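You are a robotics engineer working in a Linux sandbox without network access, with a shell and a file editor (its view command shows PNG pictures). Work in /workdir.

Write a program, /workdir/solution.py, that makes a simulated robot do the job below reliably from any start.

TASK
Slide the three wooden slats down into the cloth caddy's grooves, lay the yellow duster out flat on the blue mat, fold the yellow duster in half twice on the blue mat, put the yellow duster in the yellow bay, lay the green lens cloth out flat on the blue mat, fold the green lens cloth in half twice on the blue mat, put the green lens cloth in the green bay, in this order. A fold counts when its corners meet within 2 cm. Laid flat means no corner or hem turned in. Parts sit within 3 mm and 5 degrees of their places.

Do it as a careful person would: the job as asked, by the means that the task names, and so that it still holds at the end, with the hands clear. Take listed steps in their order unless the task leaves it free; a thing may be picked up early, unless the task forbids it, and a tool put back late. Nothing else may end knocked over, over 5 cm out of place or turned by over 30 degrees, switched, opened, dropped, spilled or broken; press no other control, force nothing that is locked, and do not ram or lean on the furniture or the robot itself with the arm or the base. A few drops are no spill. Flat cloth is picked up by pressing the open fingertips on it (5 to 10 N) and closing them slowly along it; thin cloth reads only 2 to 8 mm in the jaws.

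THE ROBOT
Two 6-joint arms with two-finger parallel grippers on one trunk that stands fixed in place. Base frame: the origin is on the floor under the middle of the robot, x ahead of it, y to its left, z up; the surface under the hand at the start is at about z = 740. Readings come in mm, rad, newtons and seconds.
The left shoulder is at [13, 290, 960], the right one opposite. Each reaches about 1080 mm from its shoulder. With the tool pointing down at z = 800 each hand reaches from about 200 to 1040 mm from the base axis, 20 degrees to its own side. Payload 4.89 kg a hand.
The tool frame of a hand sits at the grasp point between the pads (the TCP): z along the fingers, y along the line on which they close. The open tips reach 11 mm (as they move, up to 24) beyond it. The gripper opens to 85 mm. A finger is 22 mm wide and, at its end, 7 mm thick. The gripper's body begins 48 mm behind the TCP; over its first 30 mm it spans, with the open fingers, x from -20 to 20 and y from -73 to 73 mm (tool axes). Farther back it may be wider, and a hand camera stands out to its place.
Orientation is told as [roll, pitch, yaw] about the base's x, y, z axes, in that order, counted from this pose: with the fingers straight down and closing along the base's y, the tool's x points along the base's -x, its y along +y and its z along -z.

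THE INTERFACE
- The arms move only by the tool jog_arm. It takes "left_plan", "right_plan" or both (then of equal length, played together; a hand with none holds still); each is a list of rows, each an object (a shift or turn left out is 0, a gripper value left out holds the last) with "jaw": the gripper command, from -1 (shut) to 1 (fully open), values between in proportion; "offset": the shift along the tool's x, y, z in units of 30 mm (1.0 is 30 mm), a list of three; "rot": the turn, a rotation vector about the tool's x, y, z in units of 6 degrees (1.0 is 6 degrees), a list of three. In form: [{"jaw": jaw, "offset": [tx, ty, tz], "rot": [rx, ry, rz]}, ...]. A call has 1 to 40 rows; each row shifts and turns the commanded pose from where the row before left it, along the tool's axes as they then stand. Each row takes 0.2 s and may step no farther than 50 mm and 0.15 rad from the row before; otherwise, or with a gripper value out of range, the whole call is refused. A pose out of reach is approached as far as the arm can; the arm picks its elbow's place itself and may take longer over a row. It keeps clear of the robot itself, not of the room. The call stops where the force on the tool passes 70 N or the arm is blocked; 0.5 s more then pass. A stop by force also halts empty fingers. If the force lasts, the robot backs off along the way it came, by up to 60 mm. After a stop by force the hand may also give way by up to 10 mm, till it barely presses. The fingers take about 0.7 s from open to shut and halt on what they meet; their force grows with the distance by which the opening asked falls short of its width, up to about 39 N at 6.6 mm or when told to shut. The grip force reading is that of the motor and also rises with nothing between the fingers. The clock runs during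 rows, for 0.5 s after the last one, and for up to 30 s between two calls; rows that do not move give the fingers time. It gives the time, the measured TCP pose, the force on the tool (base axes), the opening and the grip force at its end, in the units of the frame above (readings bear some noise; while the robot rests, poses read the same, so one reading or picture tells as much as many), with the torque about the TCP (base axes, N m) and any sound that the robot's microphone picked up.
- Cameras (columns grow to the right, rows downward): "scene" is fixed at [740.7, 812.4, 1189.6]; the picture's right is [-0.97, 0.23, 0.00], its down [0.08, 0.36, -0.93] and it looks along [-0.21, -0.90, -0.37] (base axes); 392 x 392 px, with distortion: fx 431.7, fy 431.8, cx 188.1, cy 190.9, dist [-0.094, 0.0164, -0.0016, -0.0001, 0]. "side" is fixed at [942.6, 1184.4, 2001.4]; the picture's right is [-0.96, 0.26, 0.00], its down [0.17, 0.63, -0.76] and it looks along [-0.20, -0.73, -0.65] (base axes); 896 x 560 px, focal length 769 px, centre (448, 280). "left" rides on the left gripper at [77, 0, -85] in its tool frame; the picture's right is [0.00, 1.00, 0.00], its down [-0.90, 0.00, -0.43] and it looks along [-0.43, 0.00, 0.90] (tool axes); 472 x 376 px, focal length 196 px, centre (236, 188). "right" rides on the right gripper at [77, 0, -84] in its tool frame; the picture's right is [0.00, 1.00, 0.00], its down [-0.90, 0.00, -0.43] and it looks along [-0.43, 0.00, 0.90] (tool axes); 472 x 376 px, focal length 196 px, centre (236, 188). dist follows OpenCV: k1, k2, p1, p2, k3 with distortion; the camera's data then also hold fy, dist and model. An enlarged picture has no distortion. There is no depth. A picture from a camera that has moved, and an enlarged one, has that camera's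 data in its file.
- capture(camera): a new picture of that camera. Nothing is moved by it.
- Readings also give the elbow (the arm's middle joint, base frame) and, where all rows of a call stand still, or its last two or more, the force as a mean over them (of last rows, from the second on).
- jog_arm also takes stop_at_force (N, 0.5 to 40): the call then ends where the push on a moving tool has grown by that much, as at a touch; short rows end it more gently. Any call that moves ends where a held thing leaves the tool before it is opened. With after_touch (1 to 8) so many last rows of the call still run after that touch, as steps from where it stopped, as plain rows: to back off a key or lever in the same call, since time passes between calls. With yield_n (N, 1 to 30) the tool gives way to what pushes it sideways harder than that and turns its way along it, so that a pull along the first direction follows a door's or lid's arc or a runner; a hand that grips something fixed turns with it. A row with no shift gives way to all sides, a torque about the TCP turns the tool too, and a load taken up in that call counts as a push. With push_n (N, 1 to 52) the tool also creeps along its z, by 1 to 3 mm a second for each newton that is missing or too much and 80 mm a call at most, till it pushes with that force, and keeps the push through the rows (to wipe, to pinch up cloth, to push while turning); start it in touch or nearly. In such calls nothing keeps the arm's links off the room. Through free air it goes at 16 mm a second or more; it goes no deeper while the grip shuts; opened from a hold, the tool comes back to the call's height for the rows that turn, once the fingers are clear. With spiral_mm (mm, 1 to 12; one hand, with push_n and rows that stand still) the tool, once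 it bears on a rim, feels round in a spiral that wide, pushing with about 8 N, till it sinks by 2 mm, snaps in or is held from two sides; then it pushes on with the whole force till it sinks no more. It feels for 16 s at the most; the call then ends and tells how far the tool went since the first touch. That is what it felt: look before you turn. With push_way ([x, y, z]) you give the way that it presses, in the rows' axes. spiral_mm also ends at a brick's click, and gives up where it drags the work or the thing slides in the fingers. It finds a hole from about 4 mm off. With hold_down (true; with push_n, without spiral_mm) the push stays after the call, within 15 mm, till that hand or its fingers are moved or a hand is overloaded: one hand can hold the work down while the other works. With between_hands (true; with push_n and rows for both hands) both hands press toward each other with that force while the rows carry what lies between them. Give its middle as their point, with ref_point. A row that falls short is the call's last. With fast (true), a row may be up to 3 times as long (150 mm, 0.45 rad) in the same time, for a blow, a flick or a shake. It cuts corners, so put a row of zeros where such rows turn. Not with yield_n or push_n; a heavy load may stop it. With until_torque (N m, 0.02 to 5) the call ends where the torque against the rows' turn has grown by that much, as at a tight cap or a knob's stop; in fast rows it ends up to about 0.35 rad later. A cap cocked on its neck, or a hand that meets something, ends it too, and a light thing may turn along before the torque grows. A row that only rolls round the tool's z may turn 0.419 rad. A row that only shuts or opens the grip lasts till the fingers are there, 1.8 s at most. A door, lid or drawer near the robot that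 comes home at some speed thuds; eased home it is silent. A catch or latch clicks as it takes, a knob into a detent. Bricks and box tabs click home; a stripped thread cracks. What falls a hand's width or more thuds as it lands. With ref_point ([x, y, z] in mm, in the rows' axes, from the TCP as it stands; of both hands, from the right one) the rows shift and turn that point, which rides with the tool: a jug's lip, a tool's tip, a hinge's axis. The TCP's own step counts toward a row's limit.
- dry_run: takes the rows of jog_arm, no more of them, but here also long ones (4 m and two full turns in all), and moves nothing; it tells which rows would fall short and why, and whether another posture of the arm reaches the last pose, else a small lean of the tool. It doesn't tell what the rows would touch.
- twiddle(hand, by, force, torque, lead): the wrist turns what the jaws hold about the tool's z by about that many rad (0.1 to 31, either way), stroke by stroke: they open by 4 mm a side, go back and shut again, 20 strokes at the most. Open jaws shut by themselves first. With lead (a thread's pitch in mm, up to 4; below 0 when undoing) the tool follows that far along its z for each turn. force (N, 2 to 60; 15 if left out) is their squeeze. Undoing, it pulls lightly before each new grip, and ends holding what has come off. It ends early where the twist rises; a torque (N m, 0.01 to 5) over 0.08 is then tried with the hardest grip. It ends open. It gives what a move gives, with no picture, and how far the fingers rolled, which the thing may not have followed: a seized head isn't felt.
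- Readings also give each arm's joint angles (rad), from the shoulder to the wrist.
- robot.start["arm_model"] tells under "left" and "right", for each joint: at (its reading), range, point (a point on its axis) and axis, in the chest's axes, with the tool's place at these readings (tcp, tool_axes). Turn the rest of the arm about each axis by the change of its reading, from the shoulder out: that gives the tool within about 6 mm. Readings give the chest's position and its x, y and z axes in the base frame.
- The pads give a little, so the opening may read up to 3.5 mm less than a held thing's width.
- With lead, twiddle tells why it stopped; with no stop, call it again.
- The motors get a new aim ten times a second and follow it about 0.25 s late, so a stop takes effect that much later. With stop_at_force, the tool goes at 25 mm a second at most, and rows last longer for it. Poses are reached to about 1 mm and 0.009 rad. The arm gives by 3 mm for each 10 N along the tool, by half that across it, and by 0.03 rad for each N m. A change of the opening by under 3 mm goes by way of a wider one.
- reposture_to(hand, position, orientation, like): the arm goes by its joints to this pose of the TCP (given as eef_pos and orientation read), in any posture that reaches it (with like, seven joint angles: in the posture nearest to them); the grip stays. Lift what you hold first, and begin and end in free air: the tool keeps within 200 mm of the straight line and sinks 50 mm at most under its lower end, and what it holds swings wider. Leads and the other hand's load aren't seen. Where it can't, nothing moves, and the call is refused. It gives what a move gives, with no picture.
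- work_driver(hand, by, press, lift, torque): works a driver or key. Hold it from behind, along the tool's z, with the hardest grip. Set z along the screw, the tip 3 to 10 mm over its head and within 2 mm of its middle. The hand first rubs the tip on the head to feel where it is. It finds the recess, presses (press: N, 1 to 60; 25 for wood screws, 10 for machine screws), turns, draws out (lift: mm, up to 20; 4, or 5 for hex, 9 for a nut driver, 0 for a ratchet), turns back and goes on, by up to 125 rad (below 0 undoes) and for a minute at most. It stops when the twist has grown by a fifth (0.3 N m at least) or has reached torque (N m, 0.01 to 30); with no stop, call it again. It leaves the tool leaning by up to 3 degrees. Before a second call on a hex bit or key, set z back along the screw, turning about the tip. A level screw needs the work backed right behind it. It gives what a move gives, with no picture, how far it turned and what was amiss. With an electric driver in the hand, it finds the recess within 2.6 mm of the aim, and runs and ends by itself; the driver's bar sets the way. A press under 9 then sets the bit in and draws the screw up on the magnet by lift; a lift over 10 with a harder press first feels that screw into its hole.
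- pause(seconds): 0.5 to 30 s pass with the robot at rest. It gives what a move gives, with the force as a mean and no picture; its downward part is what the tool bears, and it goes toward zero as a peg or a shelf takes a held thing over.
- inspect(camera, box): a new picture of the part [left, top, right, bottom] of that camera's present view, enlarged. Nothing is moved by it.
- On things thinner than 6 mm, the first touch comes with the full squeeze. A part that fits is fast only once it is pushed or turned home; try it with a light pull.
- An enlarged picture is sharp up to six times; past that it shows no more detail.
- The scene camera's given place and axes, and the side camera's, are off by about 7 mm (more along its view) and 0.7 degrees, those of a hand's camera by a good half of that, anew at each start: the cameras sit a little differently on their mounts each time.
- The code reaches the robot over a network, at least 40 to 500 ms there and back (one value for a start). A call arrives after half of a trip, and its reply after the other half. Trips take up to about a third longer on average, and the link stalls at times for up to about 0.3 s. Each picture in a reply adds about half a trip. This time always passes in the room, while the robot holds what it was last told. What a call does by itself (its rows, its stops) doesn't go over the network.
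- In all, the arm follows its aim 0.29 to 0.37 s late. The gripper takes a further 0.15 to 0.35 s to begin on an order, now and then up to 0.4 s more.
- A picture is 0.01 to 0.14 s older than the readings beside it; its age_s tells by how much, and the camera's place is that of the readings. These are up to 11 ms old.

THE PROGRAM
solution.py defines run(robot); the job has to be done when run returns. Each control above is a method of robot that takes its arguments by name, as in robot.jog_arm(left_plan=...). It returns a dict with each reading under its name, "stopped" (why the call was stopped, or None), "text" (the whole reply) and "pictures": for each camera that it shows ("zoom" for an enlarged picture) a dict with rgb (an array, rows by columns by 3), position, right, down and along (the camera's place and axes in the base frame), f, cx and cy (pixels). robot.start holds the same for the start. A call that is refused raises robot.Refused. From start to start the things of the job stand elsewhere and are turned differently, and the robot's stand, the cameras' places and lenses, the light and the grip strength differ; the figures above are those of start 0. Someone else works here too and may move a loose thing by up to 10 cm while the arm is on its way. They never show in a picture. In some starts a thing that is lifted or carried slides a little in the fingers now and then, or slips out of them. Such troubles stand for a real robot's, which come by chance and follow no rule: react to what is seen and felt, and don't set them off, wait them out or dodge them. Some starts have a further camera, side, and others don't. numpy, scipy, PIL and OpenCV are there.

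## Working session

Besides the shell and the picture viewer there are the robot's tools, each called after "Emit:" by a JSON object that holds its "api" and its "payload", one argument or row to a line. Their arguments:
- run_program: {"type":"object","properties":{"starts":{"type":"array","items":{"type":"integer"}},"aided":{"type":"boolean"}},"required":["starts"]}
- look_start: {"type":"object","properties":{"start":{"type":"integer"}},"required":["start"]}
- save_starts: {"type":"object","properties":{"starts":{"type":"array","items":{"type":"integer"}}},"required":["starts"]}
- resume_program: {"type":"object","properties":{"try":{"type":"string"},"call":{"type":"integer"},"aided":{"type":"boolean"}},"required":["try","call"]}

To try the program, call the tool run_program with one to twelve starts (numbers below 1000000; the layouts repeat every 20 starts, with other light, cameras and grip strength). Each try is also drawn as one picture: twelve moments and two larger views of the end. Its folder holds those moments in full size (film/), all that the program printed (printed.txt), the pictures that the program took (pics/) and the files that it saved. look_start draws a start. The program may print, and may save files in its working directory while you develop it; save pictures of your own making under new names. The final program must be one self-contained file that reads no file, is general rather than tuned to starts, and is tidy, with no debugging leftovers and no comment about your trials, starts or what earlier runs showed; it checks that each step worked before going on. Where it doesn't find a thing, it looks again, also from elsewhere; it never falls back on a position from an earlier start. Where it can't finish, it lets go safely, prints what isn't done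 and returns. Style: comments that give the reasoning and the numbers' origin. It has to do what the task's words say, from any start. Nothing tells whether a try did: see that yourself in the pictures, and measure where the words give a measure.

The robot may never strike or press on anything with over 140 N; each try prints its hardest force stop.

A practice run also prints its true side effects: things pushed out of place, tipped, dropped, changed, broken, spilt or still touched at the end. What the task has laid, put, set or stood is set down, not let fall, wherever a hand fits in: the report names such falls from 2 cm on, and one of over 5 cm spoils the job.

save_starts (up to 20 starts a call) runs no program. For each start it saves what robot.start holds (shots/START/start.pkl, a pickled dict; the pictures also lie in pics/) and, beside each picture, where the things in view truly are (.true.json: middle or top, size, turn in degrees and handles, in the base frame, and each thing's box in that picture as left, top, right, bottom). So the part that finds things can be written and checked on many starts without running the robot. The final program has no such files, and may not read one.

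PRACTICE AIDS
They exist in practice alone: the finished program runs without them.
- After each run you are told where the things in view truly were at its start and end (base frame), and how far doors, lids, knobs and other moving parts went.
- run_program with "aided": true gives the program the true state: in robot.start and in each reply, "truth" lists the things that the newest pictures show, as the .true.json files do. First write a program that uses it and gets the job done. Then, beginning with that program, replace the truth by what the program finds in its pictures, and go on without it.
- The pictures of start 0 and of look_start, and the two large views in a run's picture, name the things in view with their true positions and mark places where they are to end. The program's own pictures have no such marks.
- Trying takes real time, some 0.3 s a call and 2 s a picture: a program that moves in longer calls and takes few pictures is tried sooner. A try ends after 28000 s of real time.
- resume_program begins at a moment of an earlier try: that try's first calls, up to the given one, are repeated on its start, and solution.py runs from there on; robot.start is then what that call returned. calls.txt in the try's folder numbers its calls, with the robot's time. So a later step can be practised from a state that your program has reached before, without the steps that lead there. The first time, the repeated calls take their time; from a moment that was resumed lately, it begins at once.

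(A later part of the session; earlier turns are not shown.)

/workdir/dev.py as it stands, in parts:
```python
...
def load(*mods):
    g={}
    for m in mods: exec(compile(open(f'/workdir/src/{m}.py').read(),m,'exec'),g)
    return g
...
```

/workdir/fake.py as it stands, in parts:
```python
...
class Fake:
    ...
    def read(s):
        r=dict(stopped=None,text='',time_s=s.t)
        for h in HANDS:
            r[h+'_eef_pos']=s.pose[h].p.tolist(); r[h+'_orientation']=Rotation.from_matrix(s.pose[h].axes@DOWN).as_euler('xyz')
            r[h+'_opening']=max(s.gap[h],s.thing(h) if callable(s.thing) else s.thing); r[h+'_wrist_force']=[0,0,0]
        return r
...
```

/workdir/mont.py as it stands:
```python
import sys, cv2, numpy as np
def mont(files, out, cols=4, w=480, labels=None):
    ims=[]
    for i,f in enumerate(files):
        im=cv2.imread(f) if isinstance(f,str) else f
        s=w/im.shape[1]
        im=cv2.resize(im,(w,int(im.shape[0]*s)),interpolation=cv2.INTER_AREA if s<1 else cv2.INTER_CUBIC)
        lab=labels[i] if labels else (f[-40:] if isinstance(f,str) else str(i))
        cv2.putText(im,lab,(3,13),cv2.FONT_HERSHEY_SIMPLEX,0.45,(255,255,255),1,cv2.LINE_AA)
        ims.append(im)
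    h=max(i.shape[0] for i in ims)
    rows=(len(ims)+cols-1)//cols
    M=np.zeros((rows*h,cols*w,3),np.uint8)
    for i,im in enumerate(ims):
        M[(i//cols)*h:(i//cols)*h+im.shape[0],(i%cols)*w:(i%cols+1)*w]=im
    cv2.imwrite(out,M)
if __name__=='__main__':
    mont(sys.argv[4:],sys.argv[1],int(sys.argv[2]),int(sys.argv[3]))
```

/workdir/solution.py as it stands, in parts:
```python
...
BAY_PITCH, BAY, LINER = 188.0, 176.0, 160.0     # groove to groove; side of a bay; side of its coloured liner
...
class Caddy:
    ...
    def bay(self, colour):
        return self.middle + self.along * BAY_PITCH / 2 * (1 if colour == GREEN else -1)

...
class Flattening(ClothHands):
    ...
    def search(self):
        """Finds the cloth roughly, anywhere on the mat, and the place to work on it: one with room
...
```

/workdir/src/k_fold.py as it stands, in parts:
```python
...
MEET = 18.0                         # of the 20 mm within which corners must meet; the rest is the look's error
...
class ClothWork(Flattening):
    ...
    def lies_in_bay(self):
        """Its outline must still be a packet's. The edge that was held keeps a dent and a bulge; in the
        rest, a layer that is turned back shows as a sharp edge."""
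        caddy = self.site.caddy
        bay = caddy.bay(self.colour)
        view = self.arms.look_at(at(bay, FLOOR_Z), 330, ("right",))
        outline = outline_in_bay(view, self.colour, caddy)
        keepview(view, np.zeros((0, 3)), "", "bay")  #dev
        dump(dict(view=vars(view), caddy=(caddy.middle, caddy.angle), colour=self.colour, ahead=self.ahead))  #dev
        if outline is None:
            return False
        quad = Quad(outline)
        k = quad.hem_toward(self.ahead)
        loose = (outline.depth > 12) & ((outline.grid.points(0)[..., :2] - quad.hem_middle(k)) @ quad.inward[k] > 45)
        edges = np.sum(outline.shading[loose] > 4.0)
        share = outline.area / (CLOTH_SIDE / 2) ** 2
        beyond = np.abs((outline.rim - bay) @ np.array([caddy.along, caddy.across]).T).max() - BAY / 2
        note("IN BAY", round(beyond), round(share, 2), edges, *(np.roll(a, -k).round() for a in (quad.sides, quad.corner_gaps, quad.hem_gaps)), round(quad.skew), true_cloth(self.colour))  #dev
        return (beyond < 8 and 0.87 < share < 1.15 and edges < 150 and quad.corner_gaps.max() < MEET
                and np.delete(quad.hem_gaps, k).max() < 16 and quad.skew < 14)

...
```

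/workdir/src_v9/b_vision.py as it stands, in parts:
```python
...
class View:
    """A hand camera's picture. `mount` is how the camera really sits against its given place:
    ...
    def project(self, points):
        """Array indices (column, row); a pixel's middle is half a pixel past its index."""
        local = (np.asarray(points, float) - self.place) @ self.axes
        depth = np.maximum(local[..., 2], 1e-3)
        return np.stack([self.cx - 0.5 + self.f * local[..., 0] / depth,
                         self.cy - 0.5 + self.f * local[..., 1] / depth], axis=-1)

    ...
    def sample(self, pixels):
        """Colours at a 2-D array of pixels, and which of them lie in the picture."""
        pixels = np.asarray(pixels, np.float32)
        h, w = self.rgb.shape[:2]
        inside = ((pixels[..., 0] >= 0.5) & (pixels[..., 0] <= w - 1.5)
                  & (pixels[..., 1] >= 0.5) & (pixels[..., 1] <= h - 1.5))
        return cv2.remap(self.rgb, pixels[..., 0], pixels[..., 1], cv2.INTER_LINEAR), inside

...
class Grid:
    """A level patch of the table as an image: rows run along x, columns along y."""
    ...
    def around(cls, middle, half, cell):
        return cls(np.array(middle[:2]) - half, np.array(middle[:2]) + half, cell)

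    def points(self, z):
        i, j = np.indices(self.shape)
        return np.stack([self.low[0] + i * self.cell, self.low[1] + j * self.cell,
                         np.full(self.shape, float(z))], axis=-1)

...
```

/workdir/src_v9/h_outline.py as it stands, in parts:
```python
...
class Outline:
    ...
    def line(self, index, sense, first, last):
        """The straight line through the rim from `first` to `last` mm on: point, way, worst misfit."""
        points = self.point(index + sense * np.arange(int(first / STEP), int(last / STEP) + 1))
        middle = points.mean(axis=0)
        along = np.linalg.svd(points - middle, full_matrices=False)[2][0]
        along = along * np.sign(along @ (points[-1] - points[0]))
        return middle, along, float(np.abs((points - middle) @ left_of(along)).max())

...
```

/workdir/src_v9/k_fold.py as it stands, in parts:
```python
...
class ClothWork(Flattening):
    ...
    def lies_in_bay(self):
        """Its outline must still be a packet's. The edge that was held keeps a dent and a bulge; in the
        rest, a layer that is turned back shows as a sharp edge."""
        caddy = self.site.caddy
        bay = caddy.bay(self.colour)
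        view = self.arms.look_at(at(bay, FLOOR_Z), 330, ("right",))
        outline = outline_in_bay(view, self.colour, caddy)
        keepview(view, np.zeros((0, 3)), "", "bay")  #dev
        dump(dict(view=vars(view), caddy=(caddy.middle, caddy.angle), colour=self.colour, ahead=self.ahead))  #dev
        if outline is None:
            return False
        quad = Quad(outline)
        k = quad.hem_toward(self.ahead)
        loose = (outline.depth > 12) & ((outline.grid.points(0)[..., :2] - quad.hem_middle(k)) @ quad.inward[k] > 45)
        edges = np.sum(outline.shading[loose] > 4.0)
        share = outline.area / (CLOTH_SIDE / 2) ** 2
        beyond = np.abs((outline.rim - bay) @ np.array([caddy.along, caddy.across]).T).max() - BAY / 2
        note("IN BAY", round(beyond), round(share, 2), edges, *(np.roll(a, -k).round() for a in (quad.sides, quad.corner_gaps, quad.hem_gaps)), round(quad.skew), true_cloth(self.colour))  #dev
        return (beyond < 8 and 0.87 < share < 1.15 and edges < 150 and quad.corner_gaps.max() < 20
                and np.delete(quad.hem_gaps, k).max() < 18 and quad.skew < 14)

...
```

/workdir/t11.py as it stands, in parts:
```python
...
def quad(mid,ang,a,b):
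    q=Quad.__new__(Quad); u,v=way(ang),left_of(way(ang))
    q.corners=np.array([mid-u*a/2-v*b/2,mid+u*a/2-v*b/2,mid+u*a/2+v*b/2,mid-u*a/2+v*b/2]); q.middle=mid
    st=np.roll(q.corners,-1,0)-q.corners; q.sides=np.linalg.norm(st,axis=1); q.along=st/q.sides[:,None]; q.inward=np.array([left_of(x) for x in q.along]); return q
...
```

View /workdir/v/m.png

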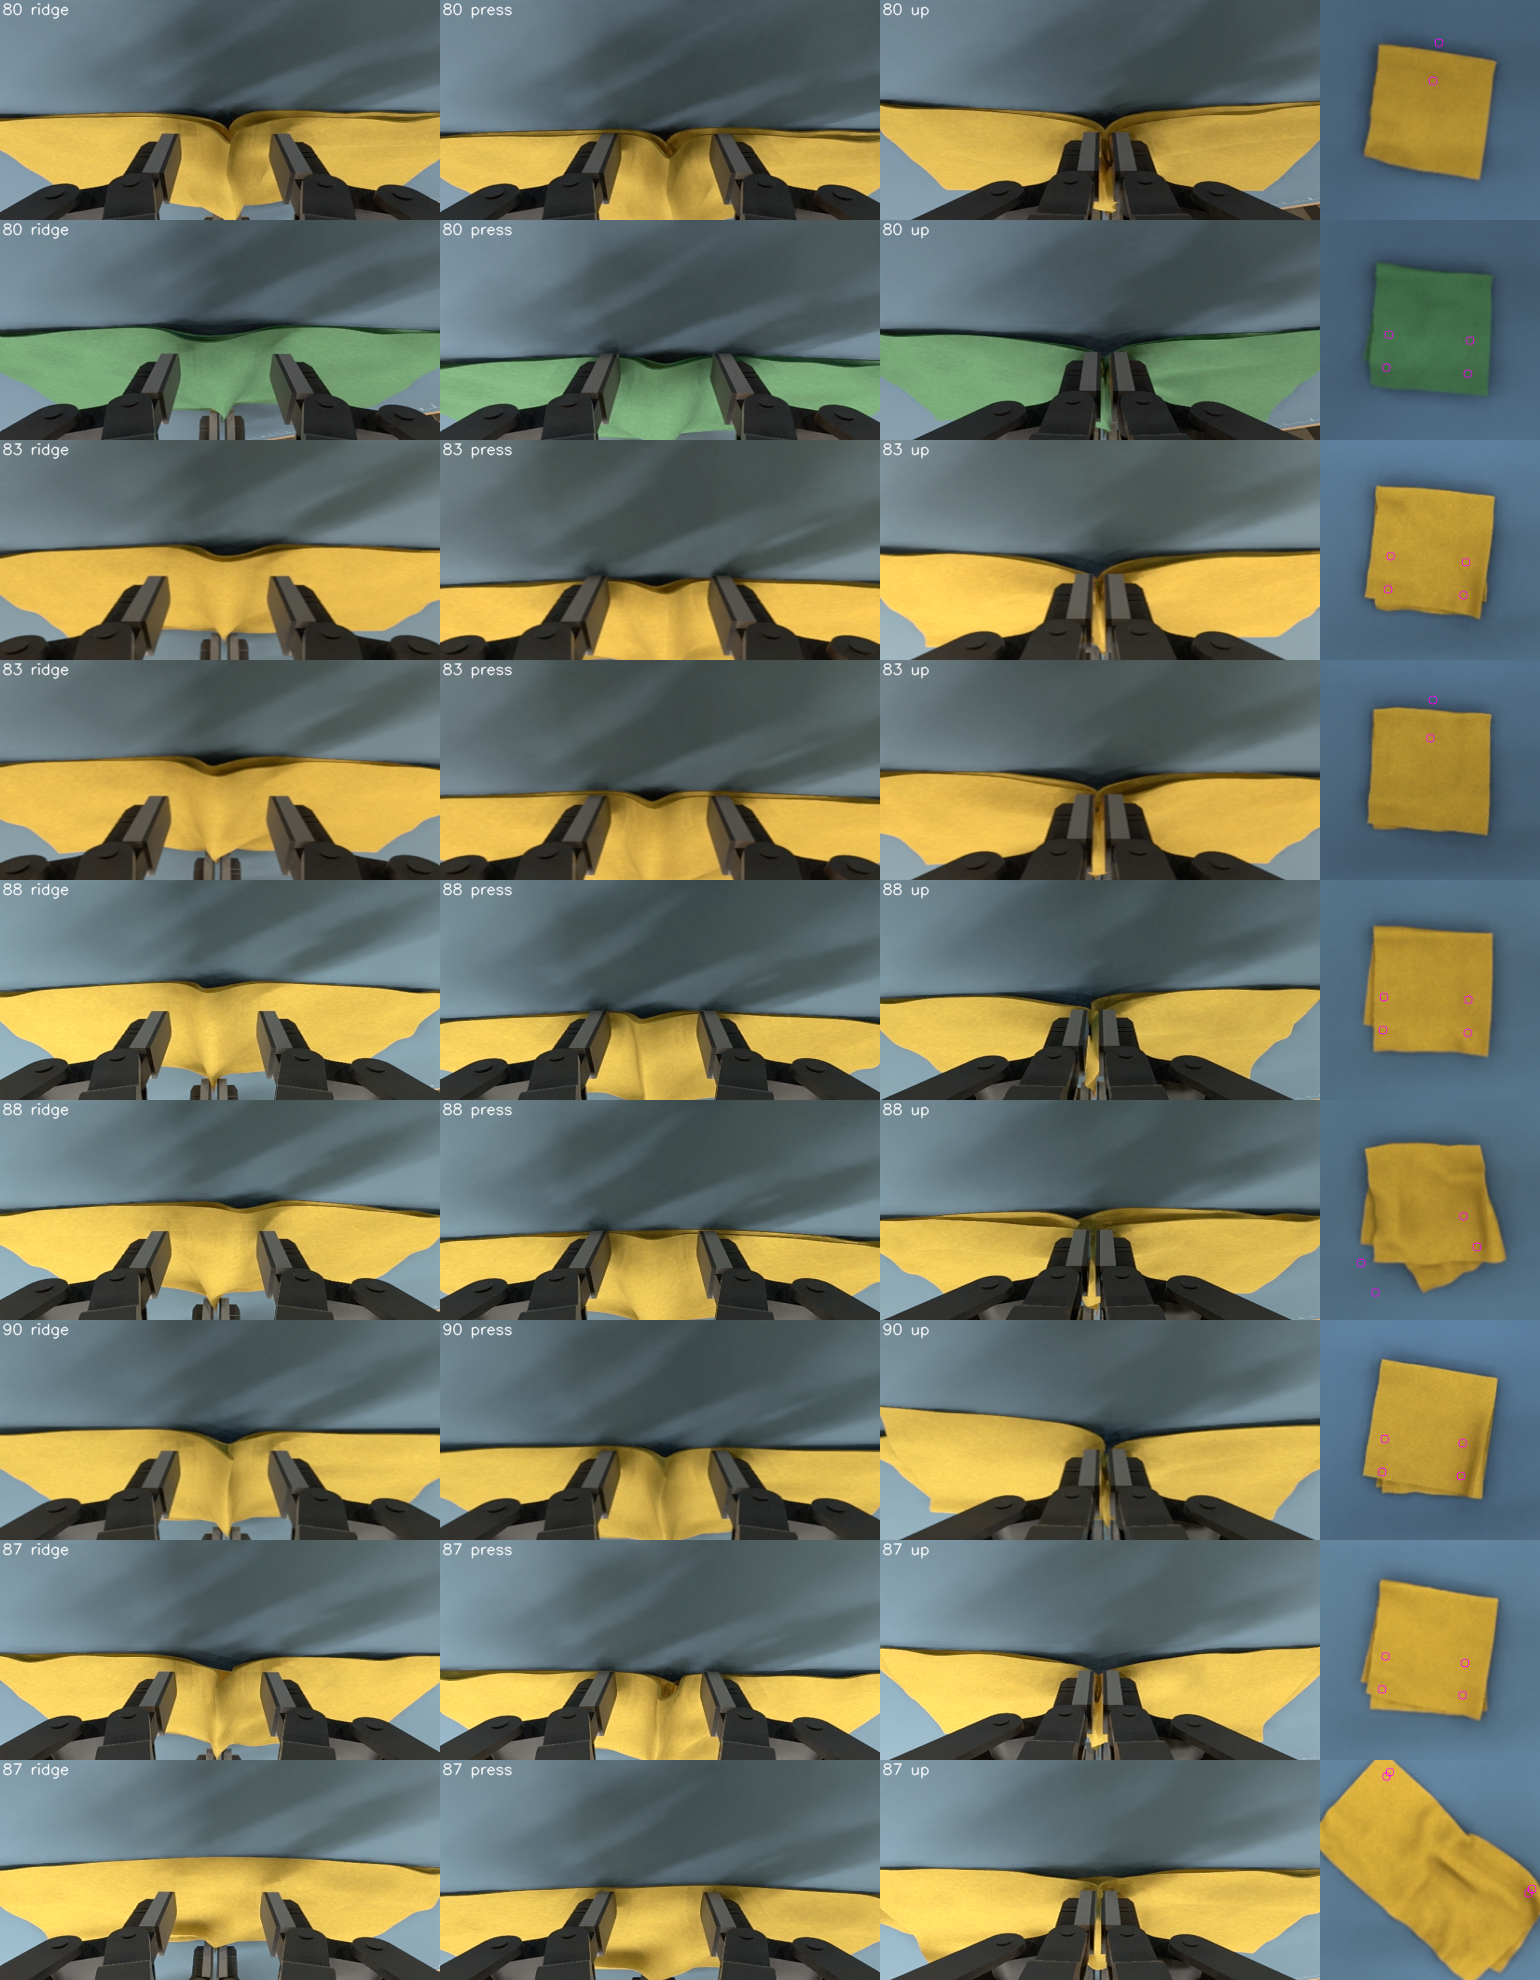

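```bash
cd /workdir; mv src src_v10; cp -r src_v9 src; python3 - <<'E'
def sub(f,a,b):
    s=open(f).read(); assert s.count(a)==1,(f,a,s.count(a)); open(f,'w').write(s.replace(a,b))
sub('src/k_fold.py',"edges < 150 and quad.corner_gaps.max() < 20","edges < 150 and quad.corner_gaps.max() < MEET")
sub('src/k_fold.py',"np.delete(quad.hem_gaps, k).max() < 18","np.delete(quad.hem_gaps, k).max() < 16")
E
./mk.sh exp24 >/dev/null; cat > bayz.py <<'E'
import pickle,glob,re,sys,cv2,numpy as np
import solution as S
ims=[]
for d in sorted(glob.glob('runs/03[78]*')+glob.glob('runs/041*')):
    L=[l.strip() for l in open(d+'/log.txt') if 'IN BAY' in l]
    for f,l in zip(sorted(glob.glob(d+'/o*.pkl'),key=lambda f:int(re.search(r'/o(\d+)',f).group(1))),L):
        g=[np.array(x.split(),float) for x in re.findall(r'\[([\d. ]+)\]',l)[:3]]
        if g[1].max()<11.5 or g[0].max()>165: continue
        p=pickle.load(open(f,'rb')); v=S.View.__new__(S.View); v.__dict__.update(p['view']); c=S.Caddy(*p['caddy'])
        G=S.Grid.around(c.bay(p['colour']),95,0.42)
        rgb,_=v.sample(v.project(G.points(750)))
        lum=rgb.mean(-1); loc=cv2.GaussianBlur(lum,(0,0),14); im=np.clip(rgb/ (loc[...,None]+5)*110*((lum/(loc+1))**2)[...,None],0,255).astype(np.uint8)[...,::-1].copy()
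        cv2.putText(im,d[5:8]+d[-2:]+str(g[1].astype(int))+str(g[2].astype(int)),(2,14),0,0.5,(255,255,255),1,cv2.LINE_AA)
        cv2.line(im,(200,226),(200+48,226),(255,0,255),2)
        ims.append(im)
while len(ims)%4: ims.append(ims[0]*0)
cv2.imwrite('v/m.png',np.vstack([np.hstack(ims[i:i+4]) for i in range(0,len(ims),4)]))
E
python3 bayz.py; sed -n 105,169p src/b_vision.py; sed -n 1,167p src/h_outline.py
```

```text
class Grid:
    """A level patch of the table as an image: rows run along x, columns along y."""

    def __init__(self, low, high, cell):
        self.low, self.cell = np.array(low, float), float(cell)
        self.shape = tuple(np.ceil((np.array(high) - self.low) / cell).astype(int))

    @classmethod
    def around(cls, middle, half, cell):
        return cls(np.array(middle[:2]) - half, np.array(middle[:2]) + half, cell)

    def points(self, z):
        i, j = np.indices(self.shape)
        return np.stack([self.low[0] + i * self.cell, self.low[1] + j * self.cell,
                         np.full(self.shape, float(z))], axis=-1)

    def xy(self, index):
        return self.low + np.asarray(index, float) * self.cell

    def index(self, xy):
        return (np.asarray(xy, float) - self.low) / self.cell

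    def value(self, image, xy):
        i = np.rint(self.index(xy)).astype(int)
        return image[np.clip(i[..., 0], 0, self.shape[0] - 1), np.clip(i[..., 1], 0, self.shape[1] - 1)]

    def classes(self, views, z):
        """Each cell's colour class at height z, from the view that looks down on it most steeply."""
        points = self.points(z)
        label = np.zeros(self.shape, np.uint8)
        best = np.full(self.shape, np.inf)
        for view in views:
            seen = view.classes_at(points)
            slant = np.hypot(*(points[..., :2] - view.place[:2]).transpose(2, 0, 1)) / (view.place[2] - z)
            better = (seen != UNSEEN) & (slant < best)
            label[better], best[better] = seen[better], slant[better]
        return label

    def blobs(self, mask, least):
        """The mask's connected parts of at least `least` mm^2, largest first."""
        parts, count = ndimage.label(mask)
        areas = ndimage.sum(mask, parts, np.arange(1, count + 1)) * self.cell ** 2
        return [parts == k + 1 for k in np.argsort(-areas) if areas[k] >= least]

    def box(self, mask):
        """The smallest rectangle round a mask: middle, long side, short side, the long side's heading."""
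        (x, y), (a, b), degrees = cv2.minAreaRect(self.xy(np.argwhere(mask)).astype(np.float32))
        angle = math.radians(degrees) + (0 if a >= b else math.pi / 2)
        return np.array([x, y]), max(a, b) + self.cell, min(a, b) + self.cell, wrap(angle, math.pi)


def opened(mask, cells):
    return cv2.morphologyEx(mask.astype(np.uint8), cv2.MORPH_OPEN,
                            cv2.getStructuringElement(cv2.MORPH_ELLIPSE, (cells, cells))) > 0


def closed(mask, cells):
    return cv2.morphologyEx(mask.astype(np.uint8), cv2.MORPH_CLOSE,
                            cv2.getStructuringElement(cv2.MORPH_ELLIPSE, (cells, cells))) > 0


def grown(mask, cells):
    return ndimage.distance_transform_edt(~mask) <= cells


# ---------------------------------------------------------------- a cloth's outline

CLOTH_Z = TABLE_Z + 1.5             # the top of one layer
PACKET_Z = FLOOR_Z + 10             # the edges of four loose layers in a bay
STEP = 2.0                          # an outline has a point every 2 mm


def shading(view, grid, z, inside):
    """Folds show as shading: the slope of log brightness within a mask, in % per mm."""
    rgb, _ = view.sample(view.project(grid.points(z)))
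    weight = inside.astype(np.float32)
    light = np.log(rgb[..., :2].sum(axis=-1) + 5) * weight
    light = cv2.GaussianBlur(light, (0, 0), 1.6) / (cv2.GaussianBlur(weight, (0, 0), 1.6) + 1e-4)
    return 100 * np.hypot(*np.gradient(light, grid.cell))


class Corner:
    """A square, sharp corner of an outline: its tip, and the ways in which its two edges leave it."""

    def __init__(self, index, tip, edges, doubt):
        self.index, self.tip, self.edges, self.doubt = index, tip, edges, doubt


class Outline:
    """A cloth as seen from above: a map of it with 1 mm cells, and its rim, anticlockwise."""

    def __init__(self, view, grid, mask, unseen, z=CLOTH_Z):
        self.grid = grid
        self.view = view  #dev
        self.area = float(mask.sum()) * grid.cell ** 2
        self.middle = grid.xy(np.argwhere(mask).mean(axis=0))
        self.whole = not (grown(mask, 3) & unseen).any()
        self.depth = ndimage.distance_transform_edt(mask) * grid.cell
        contour = max(cv2.findContours(mask.astype(np.uint8), cv2.RETR_EXTERNAL, cv2.CHAIN_APPROX_NONE)[0], key=len)
        rim = ndimage.gaussian_filter1d(grid.xy(contour[:, 0, ::-1]), 1.5, axis=0, mode="wrap")
        if np.sum(rim[:, 0] * np.roll(rim[:, 1], -1) - rim[:, 1] * np.roll(rim[:, 0], -1)) < 0:
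            rim = rim[::-1]
        rim = np.r_[rim, rim[:1]]
        length = np.r_[0, np.cumsum(np.linalg.norm(np.diff(rim, axis=0), axis=1))]
        marks = np.arange(0, length[-1], STEP)
        self.rim = np.stack([np.interp(marks, length, rim[:, k]) for k in (0, 1)], axis=1)
        self.shading = shading(view, grid, z, self.depth > 3.5) * (self.depth > 5)
        self.corners = self.find_corners()

    def point(self, index):
        return self.rim[np.asarray(index) % len(self.rim)]

    def line(self, index, sense, first, last):
        """The straight line through the rim from `first` to `last` mm on: point, way, worst misfit."""
        points = self.point(index + sense * np.arange(int(first / STEP), int(last / STEP) + 1))
        middle = points.mean(axis=0)
        along = np.linalg.svd(points - middle, full_matrices=False)[2][0]
        along = along * np.sign(along @ (points[-1] - points[0]))
        return middle, along, float(np.abs((points - middle) @ left_of(along)).max())

    def bend(self, reach):
        """How far the rim turns to the left at each point, between the chords `reach` mm to either side."""
        n = int(reach / STEP)
        ahead, behind = np.roll(self.rim, -n, axis=0) - self.rim, self.rim - np.roll(self.rim, n, axis=0)
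        return wrap(np.arctan2(ahead[:, 1], ahead[:, 0]) - np.arctan2(behind[:, 1], behind[:, 0]))

    def unevenness(self, xy, radius):
        i, j = np.rint(self.grid.index(xy)).astype(int)
        n = int(radius / self.grid.cell)
        patch = np.s_[max(i - n, 0):i + n + 1, max(j - n, 0):j + n + 1]
        values = self.shading[patch][self.depth[patch] > 5]
        return float(np.percentile(values, 92)) if values.size > 30 else 9.0

    def find_corners(self):
        """A fold that runs out at the hem makes a corner too, but that is blunt, shaded and
        seldom square: each of these adds to the doubt."""
        bend = self.bend(12)
        peaks = (bend > 0.8) & (bend == ndimage.maximum_filter1d(bend, 11, mode="wrap"))
        corners = []
        for i in np.flatnonzero(peaks):
            (p, a, off_a), (q, b, off_b) = (self.line(i, sense, 6, 28) for sense in (1, -1))
            angle = math.degrees(math.acos(np.clip(a @ b, -1, 1)))
            if abs(angle - 90) > 25:
                continue
            tip = p + a * np.linalg.solve(np.c_[a, -b], q - p)[0]
            parts = ((angle - 90) / 12, max(norm(tip - self.rim[i]) - 1.5, 0) / 2.5, max(off_a, off_b) / 2.0,
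                     self.unevenness(tip + 16 * (a + b), 14) / 2.5)
            corners.append(Corner(int(i), tip, {1: a, -1: b}, norm(parts)))
        return corners

    def smooth_run(self, corner, sense, most):
        """How far the rim goes on from a corner without a kink."""
        bend = np.abs(self.bend(10))
        steps = np.arange(int(14 / STEP), int(most / STEP))
        kinks = np.flatnonzero(bend[(corner.index + sense * steps) % len(bend)] > 0.4)
        return STEP * steps[kinks[0]] + 6 if len(kinks) else most


def find_outline(view, colour, near, mat, caddy):
    """The largest patch of that colour round `near` that lies on the mat and outside the caddy."""
    grid = Grid.around(near, 290, 1.0)
    points = grid.points(CLOTH_Z)
    label = view.classes_at(points)
    allowed = (mat.room(points) > -60) & (caddy.distance(points) > 0)
    # Seen aslant, the liners show beyond the caddy's walls.
    allowed &= caddy.distance(view.on_level(view.project(points), FLOOR_Z)) > 0
    parts = grid.blobs(opened(closed((label == colour) & allowed, 3), 3), 3000)
    if not parts:
        return None
    border = np.ones(grid.shape, bool)
    border[1:-1, 1:-1] = False
    return Outline(view, grid, ndimage.binary_fill_holes(parts[0]), (label == UNSEEN) | border)


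def outline_in_bay(view, colour, caddy):
    """The packet in its bay. Its liner has the same hue but is purer: by 0.3 in log B/G if yellow, by
    0.11 in log R/G if green. The limit lies halfway, counted from the tint in the bay's middle."""
    grid = Grid.around(caddy.bay(colour), 130, 1.0)
    points = grid.points(PACKET_Z)
    rgb, seen = view.sample(view.project(points))
    rgb = cv2.GaussianBlur(rgb, (0, 0), 1.5)
    tint, purer = (chroma(rgb)[1], 0.3) if colour == YELLOW else (chroma(rgb)[0], 0.11)
    tint = tint - np.median(tint[np.linalg.norm(points[..., :2] - caddy.bay(colour), axis=-1) < 40])
    parts = grid.blobs(opened(seen & (colour_classes(rgb) == colour) & (tint > -0.55 * purer), 7), 3000)
    return Outline(view, grid, ndimage.binary_fill_holes(parts[0]), ~seen, PACKET_Z) if parts else None


class Quad:
    """The four straight hems that best fit an outline, anticlockwise; hem k runs from corner k to k + 1."""

    def __init__(self, outline):
        rim = outline.rim
        corners = cv2.boxPoints(cv2.minAreaRect(rim.astype(np.float32))).astype(float)
        if left_of(corners[1] - corners[0]) @ (corners[2] - corners[1]) < 0:
            corners = corners[::-1]
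        slopes, shifts = (m.reshape(-1, 1) for m in np.meshgrid(np.linspace(-0.2, 0.2, 41), np.arange(-8.0, 36.0)))
        for _ in range(2):
            lines = []
            for a, b in zip(corners, np.roll(corners, -1, axis=0)):
                along, length = unit(b - a), norm(b - a)
                s, d = (rim - a) @ along, (rim - a) @ left_of(along)
                near = (s > 0) & (s < length) & (d < 0.3 * length)
                off = d[near] - shifts - slopes * (s[near] - length / 2)
                # Cloth can be missing inside a hem's line but can't lie outside it.
                best = np.argmax(np.sum(np.exp(-(off / 2.5) ** 2) - 0.5 * (off < -5), axis=1))
                lines.append(((a + b) / 2 + shifts[best] * left_of(along), unit(along + slopes[best] * left_of(along))))
            corners = np.array([p + a * np.linalg.lstsq(np.c_[a, -b], q - p, rcond=None)[0][0]
                                for (p, a), (q, b) in zip(lines[-1:] + lines[:-1], lines)])
        self.corners, self.middle = corners, corners.mean(axis=0)
        steps = np.roll(corners, -1, axis=0) - corners
        self.sides = np.linalg.norm(steps, axis=1)
        self.area = self.sides[0::2].mean() * self.sides[1::2].mean()
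        self.along = steps / self.sides[:, None]
        self.inward = np.array([left_of(along) for along in self.along])
        self.skew = float(np.degrees(np.arcsin(np.abs(np.sum(self.along * np.roll(self.along, 1, axis=0), axis=1)).max())))
        # How far the rim stays away from each corner and from each hem, and how far it sticks out.
        self.corner_gaps = np.array([np.linalg.norm(rim - c, axis=1).min() for c in corners])
        self.hem_gaps = np.array([max(np.linalg.norm(rim - (c + s * step), axis=1).min() for s in np.linspace(0.06, 0.94, 30))
                                  for c, step in zip(corners, steps)])
        self.excess = float(np.max([(c - rim) @ inward for c, inward in zip(corners, self.inward)]))

    def ends(self, k):
        """Hem k's two corners, each with the way along the hem from it."""
        return (self.corners[k], self.along[k]), (self.corners[(k + 1) % 4], -self.along[k])

    def hem_middle(self, k):
        return (self.corners[k % 4] + self.corners[(k + 1) % 4]) / 2

    def hem_toward(self, direction):
        return int(np.argmin(self.inward @ direction))
```

View /workdir/v/m.png

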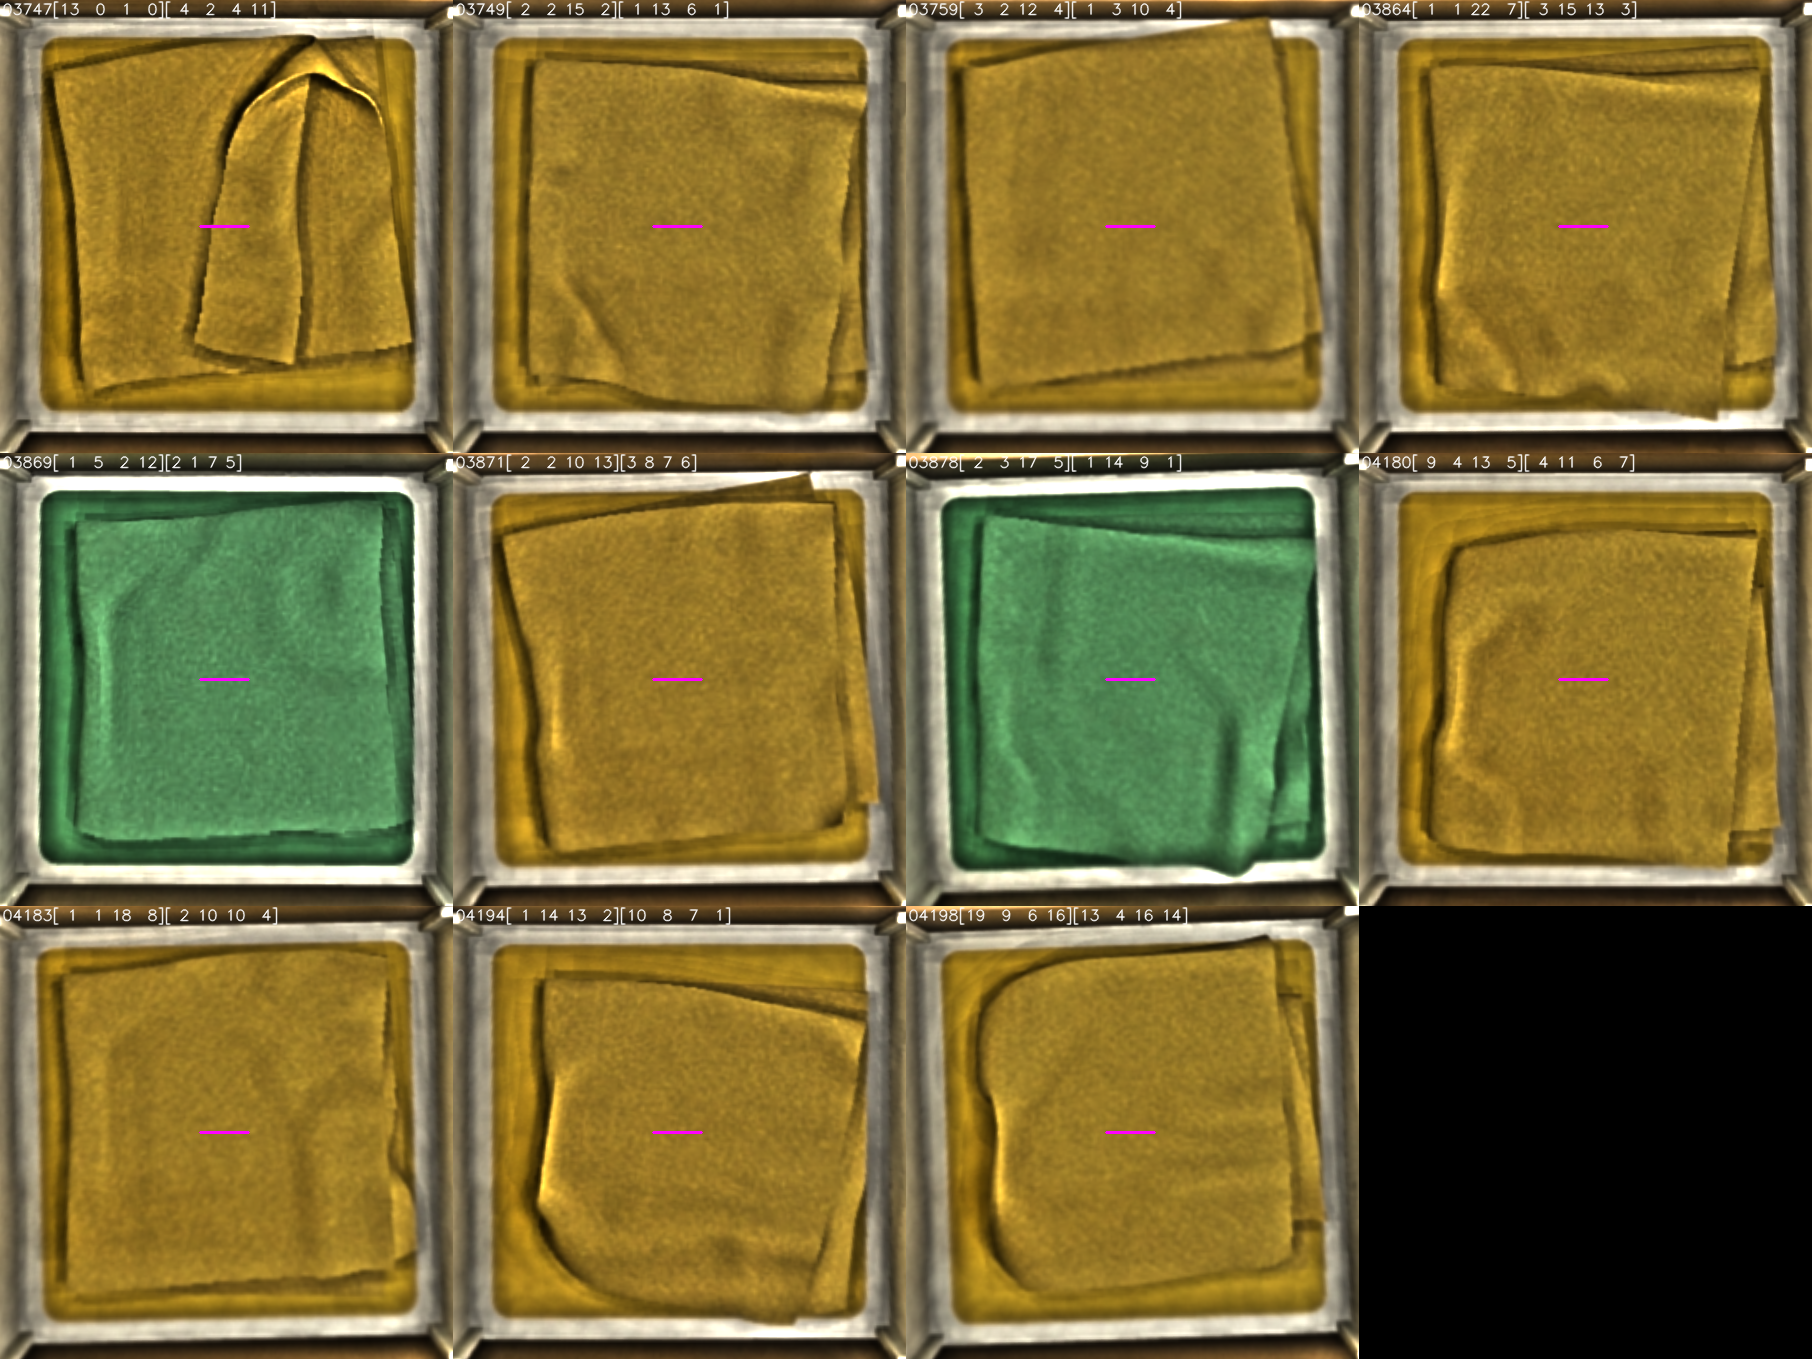

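```bash
cd /workdir; for d in runs/03[78]* runs/041*; do grep -hE "folded 2|pinched \['(right|left)'\]|IN BAY| stow " $d/log.txt | grep -B3 "IN BAY" | grep -v "^--" | sed -E 's/ +/ /g; s/#t=[0-9]+ //; s/TRUE d\[[^]]*\]//; s/([0-9]\.[0-9][0-9])[0-9e-]+/\1/g' | awk -v d=${d:5:3}${d: -2} '/folded 2/{m=$NF} /stow/{s=$2" "$6" "$7" "$9} /pinched/{p=$3 $4} /IN BAY/{print d,m,s,p,$0}' | cut -c1-170; done; f=""; for d in 037_start49 041_start80 041_start94 038_start64 038_start68 037_start54; do f="$f $(ls runs/$d/*_grip.png | head -1) $(ls runs/$d/*_carry.png | head -1) $(ls runs/$d/*_laid.png | head -1) $(ls runs/$d/*_bay.png | head -1)"; done; python3 mont.py v/m.png 4 330 $f
```

```text
03742 6 0.00 0.0} 1.58 0.0} [4.0][3.4] IN BAY -4 0.99 0 [130. 141. 138. 130.] [1. 2. 8. 4.] [2. 2. 3. 4.] 4  z[ 7 15 12 7] top 21.0
03743 7 -0.00 0.0} 1.58 0.0} [3.3][3.3] IN BAY -9 1.01 0 [129. 138. 147. 133.] [2. 4. 4. 5.] [3. 2. 2. 3.] 6  z[18 9 9 5] top 26.0
03745 8 -0.01 0.0} 1.55 0.0} [7.3][4.5] IN BAY -7 1.01 55 [131. 140. 140. 133.] [2. 0. 6. 3.] [2. 2. 5. 3.] 4  z[ 5 8 16 5] top 30.0
03745 14 0.00 0.0} 1.55 0.0} [6.6][3.8] IN BAY -8 1.01 0 [136. 137. 136. 135.] [3. 0. 3. 2.] [4. 2. 2. 3.] 1  z[22 10 17 15] top 25.0
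03747 9 2.10 0.0} 1.56 0.0} [7.2][3.9] IN BAY -10 0.95 356 [142. 135. 133. 130.] [13. 0. 1. 0.] [ 4. 2. 4. 11.] 7  z[ 7 13 17 7] top 39.0
03747 17 -0.07 0.0} 1.56 0.0} [6.1][3.9] IN BAY -11 1.01 451 [131. 142. 140. 134.] [2. 4. 6. 7.] [2. 5. 4. 2.] 4  z[9 5 5 5] top 26.0
03749 8 -0.02 0.0} 1.57 0.0} [7.0][4.0] IN BAY -11 1.05 54 [130. 140. 152. 137.] [ 2. 2. 15. 2.] [ 1. 13. 6. 1.] 9  z[11 14 13 6] top 27.0
03750 6 -0.01 0.0} 1.58 0.0} [7.3][3.8] IN BAY -10 1.01 0 [132. 135. 140. 134.] [2. 2. 3. 5.] [1. 1. 1. 4.] 3  z[ 8 10 18 10] top 21.0
03750 9 -0.01 0.0} 1.58 0.0} [12.6][3.9] IN BAY -1 1.0 0 [134. 135. 136. 136.] [2. 1. 3. 3.] [4. 2. 4. 3.] 2  z[13 11 18 13] top 23.0
03753 7 0.00 0.0} 1.57 0.0} [6.1][3.3] IN BAY -13 1.01 0 [131. 136. 147. 134.] [3. 1. 9. 3.] [1. 3. 5. 1.] 6  z[ 7 9 20 8] top 20.0
03753 8 -0.00 0.0} 1.57 0.0} [8.4][4.7] IN BAY -3 1.01 0 [134. 135. 138. 138.] [3. 2. 1. 6.] [2. 2. 3. 3.] 3  z[ 5 14 12 13] top 25.0
03754 12 -0.00 0.0} 1.56 0.0} [6.3][3.7] IN BAY -10 1.0 0 [133. 133. 136. 137.] [2. 1. 1. 2.] [1. 2. 1. 4.] 2  z[21 16 14 11] top 21.0
03754 18 -0.06 0.0} 1.56 0.0} [8.9][2.9] IN BAY -11 1.01 37 [131. 148. 135. 133.] [ 1. 11. 8. 8.] [6. 3. 3. 6.] 5  z[8 8 5 6] top 36.0
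03756 11 -0.00 0.0} 1.58 0.0} [7.0][4.3] IN BAY -7 1.0 23 [135. 138. 135. 134.] [4. 2. 7. 2.] [1. 4. 3. 4.] 3  z[ 5 5 11 8] top 24.0
03758 13 -0.01 0.0} 1.60 0.0} [6.3][3.5] IN BAY -16 1.0 61 [133. 135. 137. 135.] [2. 1. 3. 2.] [2. 1. 2. 1.] 1  z[12 12 11 5] top 31.0
03759 9 -0.01 0.0} 1.57 0.0} [8.3][3.7] IN BAY 0 1.05 0 [131. 144. 152. 131.] [ 3. 2. 12. 4.] [ 1. 3. 10. 4.] 8  z[16 11 18 11] top 21.0
03860 8 -0.01 0.0} 1.57 0.0} [7.0][3.7] IN BAY -11 1.01 0 [132. 135. 143. 134.] [2. 2. 3. 4.] [2. 2. 1. 3.] 5  z[14 13 11 14] top 20.0
03860 8 0.0 0.0} 1.57 0.0} [7.3][3.6] IN BAY -2 0.98 0 [130. 135. 138. 133.] [2. 1. 2. 5.] [1. 4. 3. 3.] 3  z[ 6 15 16 16] top 27.0
03861 14 -0.00 0.0} 1.56 0.0} [6.6][4.1] IN BAY -10 0.99 0 [139. 133. 137. 135.] [9. 2. 3. 2.] [2. 1. 1. 9.] 2  z[16 14 11 9] top 20.0
03861 6 -0.01 0.0} 1.55 0.0} [7.3][4.8] IN BAY -10 1.03 0 [135. 139. 142. 136.] [3. 3. 7. 1.] [1. 4. 2. 1.] 5  z[10 16 12 6] top 24.0
03863 8 0.01 0.0} 1.58 0.0} [6.0][3.8] IN BAY -9 1.01 48 [130. 141. 144. 132.] [1. 2. 5. 8.] [1. 1. 4. 6.] 7  z[ 5 13 12 10] top 28.0
03864 8 -0.01 0.0} 1.57 0.0} [3.3][2.8] IN BAY -10 1.05 127 [130. 137. 157. 139.] [ 1. 1. 22. 7.] [ 3. 15. 13. 3.] 9  z[ 5 11 5 8] top 28.0
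03864 15 -0.00 0.0} 1.57 0.0} [9.8][8.5] IN BAY 42 1.28 1446 [169. 203. 123. 207.] [18. 60. 1. 5.] [50. 53. 9. 9.] 33  z[40 11 15 41] top 67.0
03868 11 -0.01 0.0} 1.55 0.0} [8.4][4.7] IN BAY -8 1.01 0 [139. 136. 132. 138.] [6. 1. 1. 2.] [1. 2. 2. 4.] 2  z[ 5 15 14 9] top 21.0
03869 13 -0.00 0.0} 1.56 0.0} [7.4][4.8] IN BAY -7 1.01 0 [132. 141. 137. 133.] [3. 3. 4. 5.] [1. 1. 4. 4.] 4  z[ 5 14 11 14] top 22.0
03869 16 -0.04 0.0} 1.56 0.0} [3.4][2.5] IN BAY -10 1.0 49 [131. 137. 141. 139.] [ 1. 5. 2. 12.] [2. 1. 7. 5.] 6  z[ 5 12 5 5] top 22.0
03871 10 0.00 0.0} 1.58 0.0} [3.0][3.0] IN BAY -5 1.03 0 [133. 137. 146. 139.] [ 2. 2. 10. 13.] [3. 8. 7. 6.] 3  z[10 16 5 16] top 35.0
03871 13 -0.03 0.0} 1.58 0.0} [7.9][3.6] IN BAY -7 1.0 0 [136. 136. 135. 133.] [4. 2. 3. 0.] [2. 2. 1. 1.] 1  z[16 10 17 13] top 23.0
03872 8 -0.01 0.0} 1.56 0.0} [7.6][5.2] IN BAY 2 1.02 0 [132. 140. 145. 133.] [1. 1. 9. 4.] [1. 3. 3. 3.] 5  z[ 5 13 17 15] top 26.0
03872 7 -0.00 0.0} 1.57 0.0} [9.9][9.5] IN BAY 41 1.11 1687 [138. 178. 108. 198.] [34. 27. 12. 5.] [29. 22. 7. 25.] 15  z[17 10 14 30] top 54.0
03875 12 -0.04 0.0} 1.57 0.0} [6.3][3.6] IN BAY -3 1.0 0 [132. 136. 140. 132.] [4. 1. 6. 3.] [1. 2. 4. 3.] 3  z[ 7 11 17 7] top 21.0
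03877 7 0.00 0.0} 1.59 0.0} [7.3][5.2] IN BAY -10 1.0 0 [130. 140. 138. 133.] [1. 2. 5. 4.] [1. 1. 4. 3.] 3  z[ 5 15 8 7] top 22.0
03877 7 -0.00 0.0} 1.59 0.0} [7.5][3.4] IN BAY -11 0.97 6 [126. 142. 141. 130.] [6. 3. 6. 6.] [5. 2. 1. 4.] 7  z[15 13 5 8] top 30.0
03878 14 -0.00 0.0} 1.60 0.0} [8.0][4.1] IN BAY -3 1.01 0 [131. 138. 141. 134.] [2. 1. 8. 4.] [3. 2. 2. 5.] 3  z[ 7 11 15 9] top 22.0
03878 13 0.01 0.0} 1.60 0.0} [7.3][4.2] IN BAY -7 1.04 305 [133. 136. 152. 139.] [ 2. 3. 17. 5.] [ 1. 14. 9. 1.] 6  z[ 5 16 5 9] top 23.0
03878 16 -0.00 0.0} 1.60 0.0} [5.7][3.7] IN BAY -5 1.02 171 [131. 146. 141. 129.] [2. 3. 9. 6.] [1. 4. 6. 5.] 7  z[20 12 19 15] top 36.0
04180 6 -0.15 0.0} 1.57 0.0} [2.9][2.9] IN BAY -8 0.97 9 [131. 143. 140. 129.] [ 9. 4. 13. 5.] [ 4. 11. 6. 7.] 6  z[13 9 13 5] top 32.0
04183 13 -0.06 0.0} 1.59 0.0} [3.8][3.3] IN BAY -10 1.04 0 [129. 147. 151. 131.] [ 1. 1. 18. 8.] [ 2. 10. 10. 4.] 9  z[ 8 11 16 5] top 36.0
04184 17 -0.18 0.0} 1.54 0.0} [7.2][4.4] IN BAY -7 1.01 0 [130. 138. 141. 136.] [2. 2. 7. 5.] [2. 5. 3. 4.] 3  z[ 7 16 14 6] top 24.0
04186 11 -0.04 0.0} 1.56 0.0} [7.3][4.4] IN BAY -10 1.0 0 [131. 134. 141. 136.] [3. 5. 5. 3.] [3. 2. 4. 2.] 3  z[ 5 9 21 5] top 32.0
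04194 9 0.00 0.0} 1.57 0.0} [6.0][3.2] IN BAY -10 0.93 10 [124. 134. 144. 131.] [ 1. 14. 13. 2.] [10. 8. 7. 1.] 10  z[10 8 8 6] top 35.0
04198 9 -0.03 0.0} 1.60 0.0} [3.2][3.2] IN BAY -10 0.96 11 [142. 131. 134. 139.] [19. 9. 6. 16.] [13. 4. 16. 14.] 4  z[ 5 4 10 5] top 41.0
04198 15 -0.04 0.0} 1.60 0.0} [6.5][3.6] IN BAY -5 1.01 0 [136. 134. 141. 135.] [4. 1. 6. 4.] [1. 2. 3. 3.] 2  z[11 11 19 5] top 22.0
```

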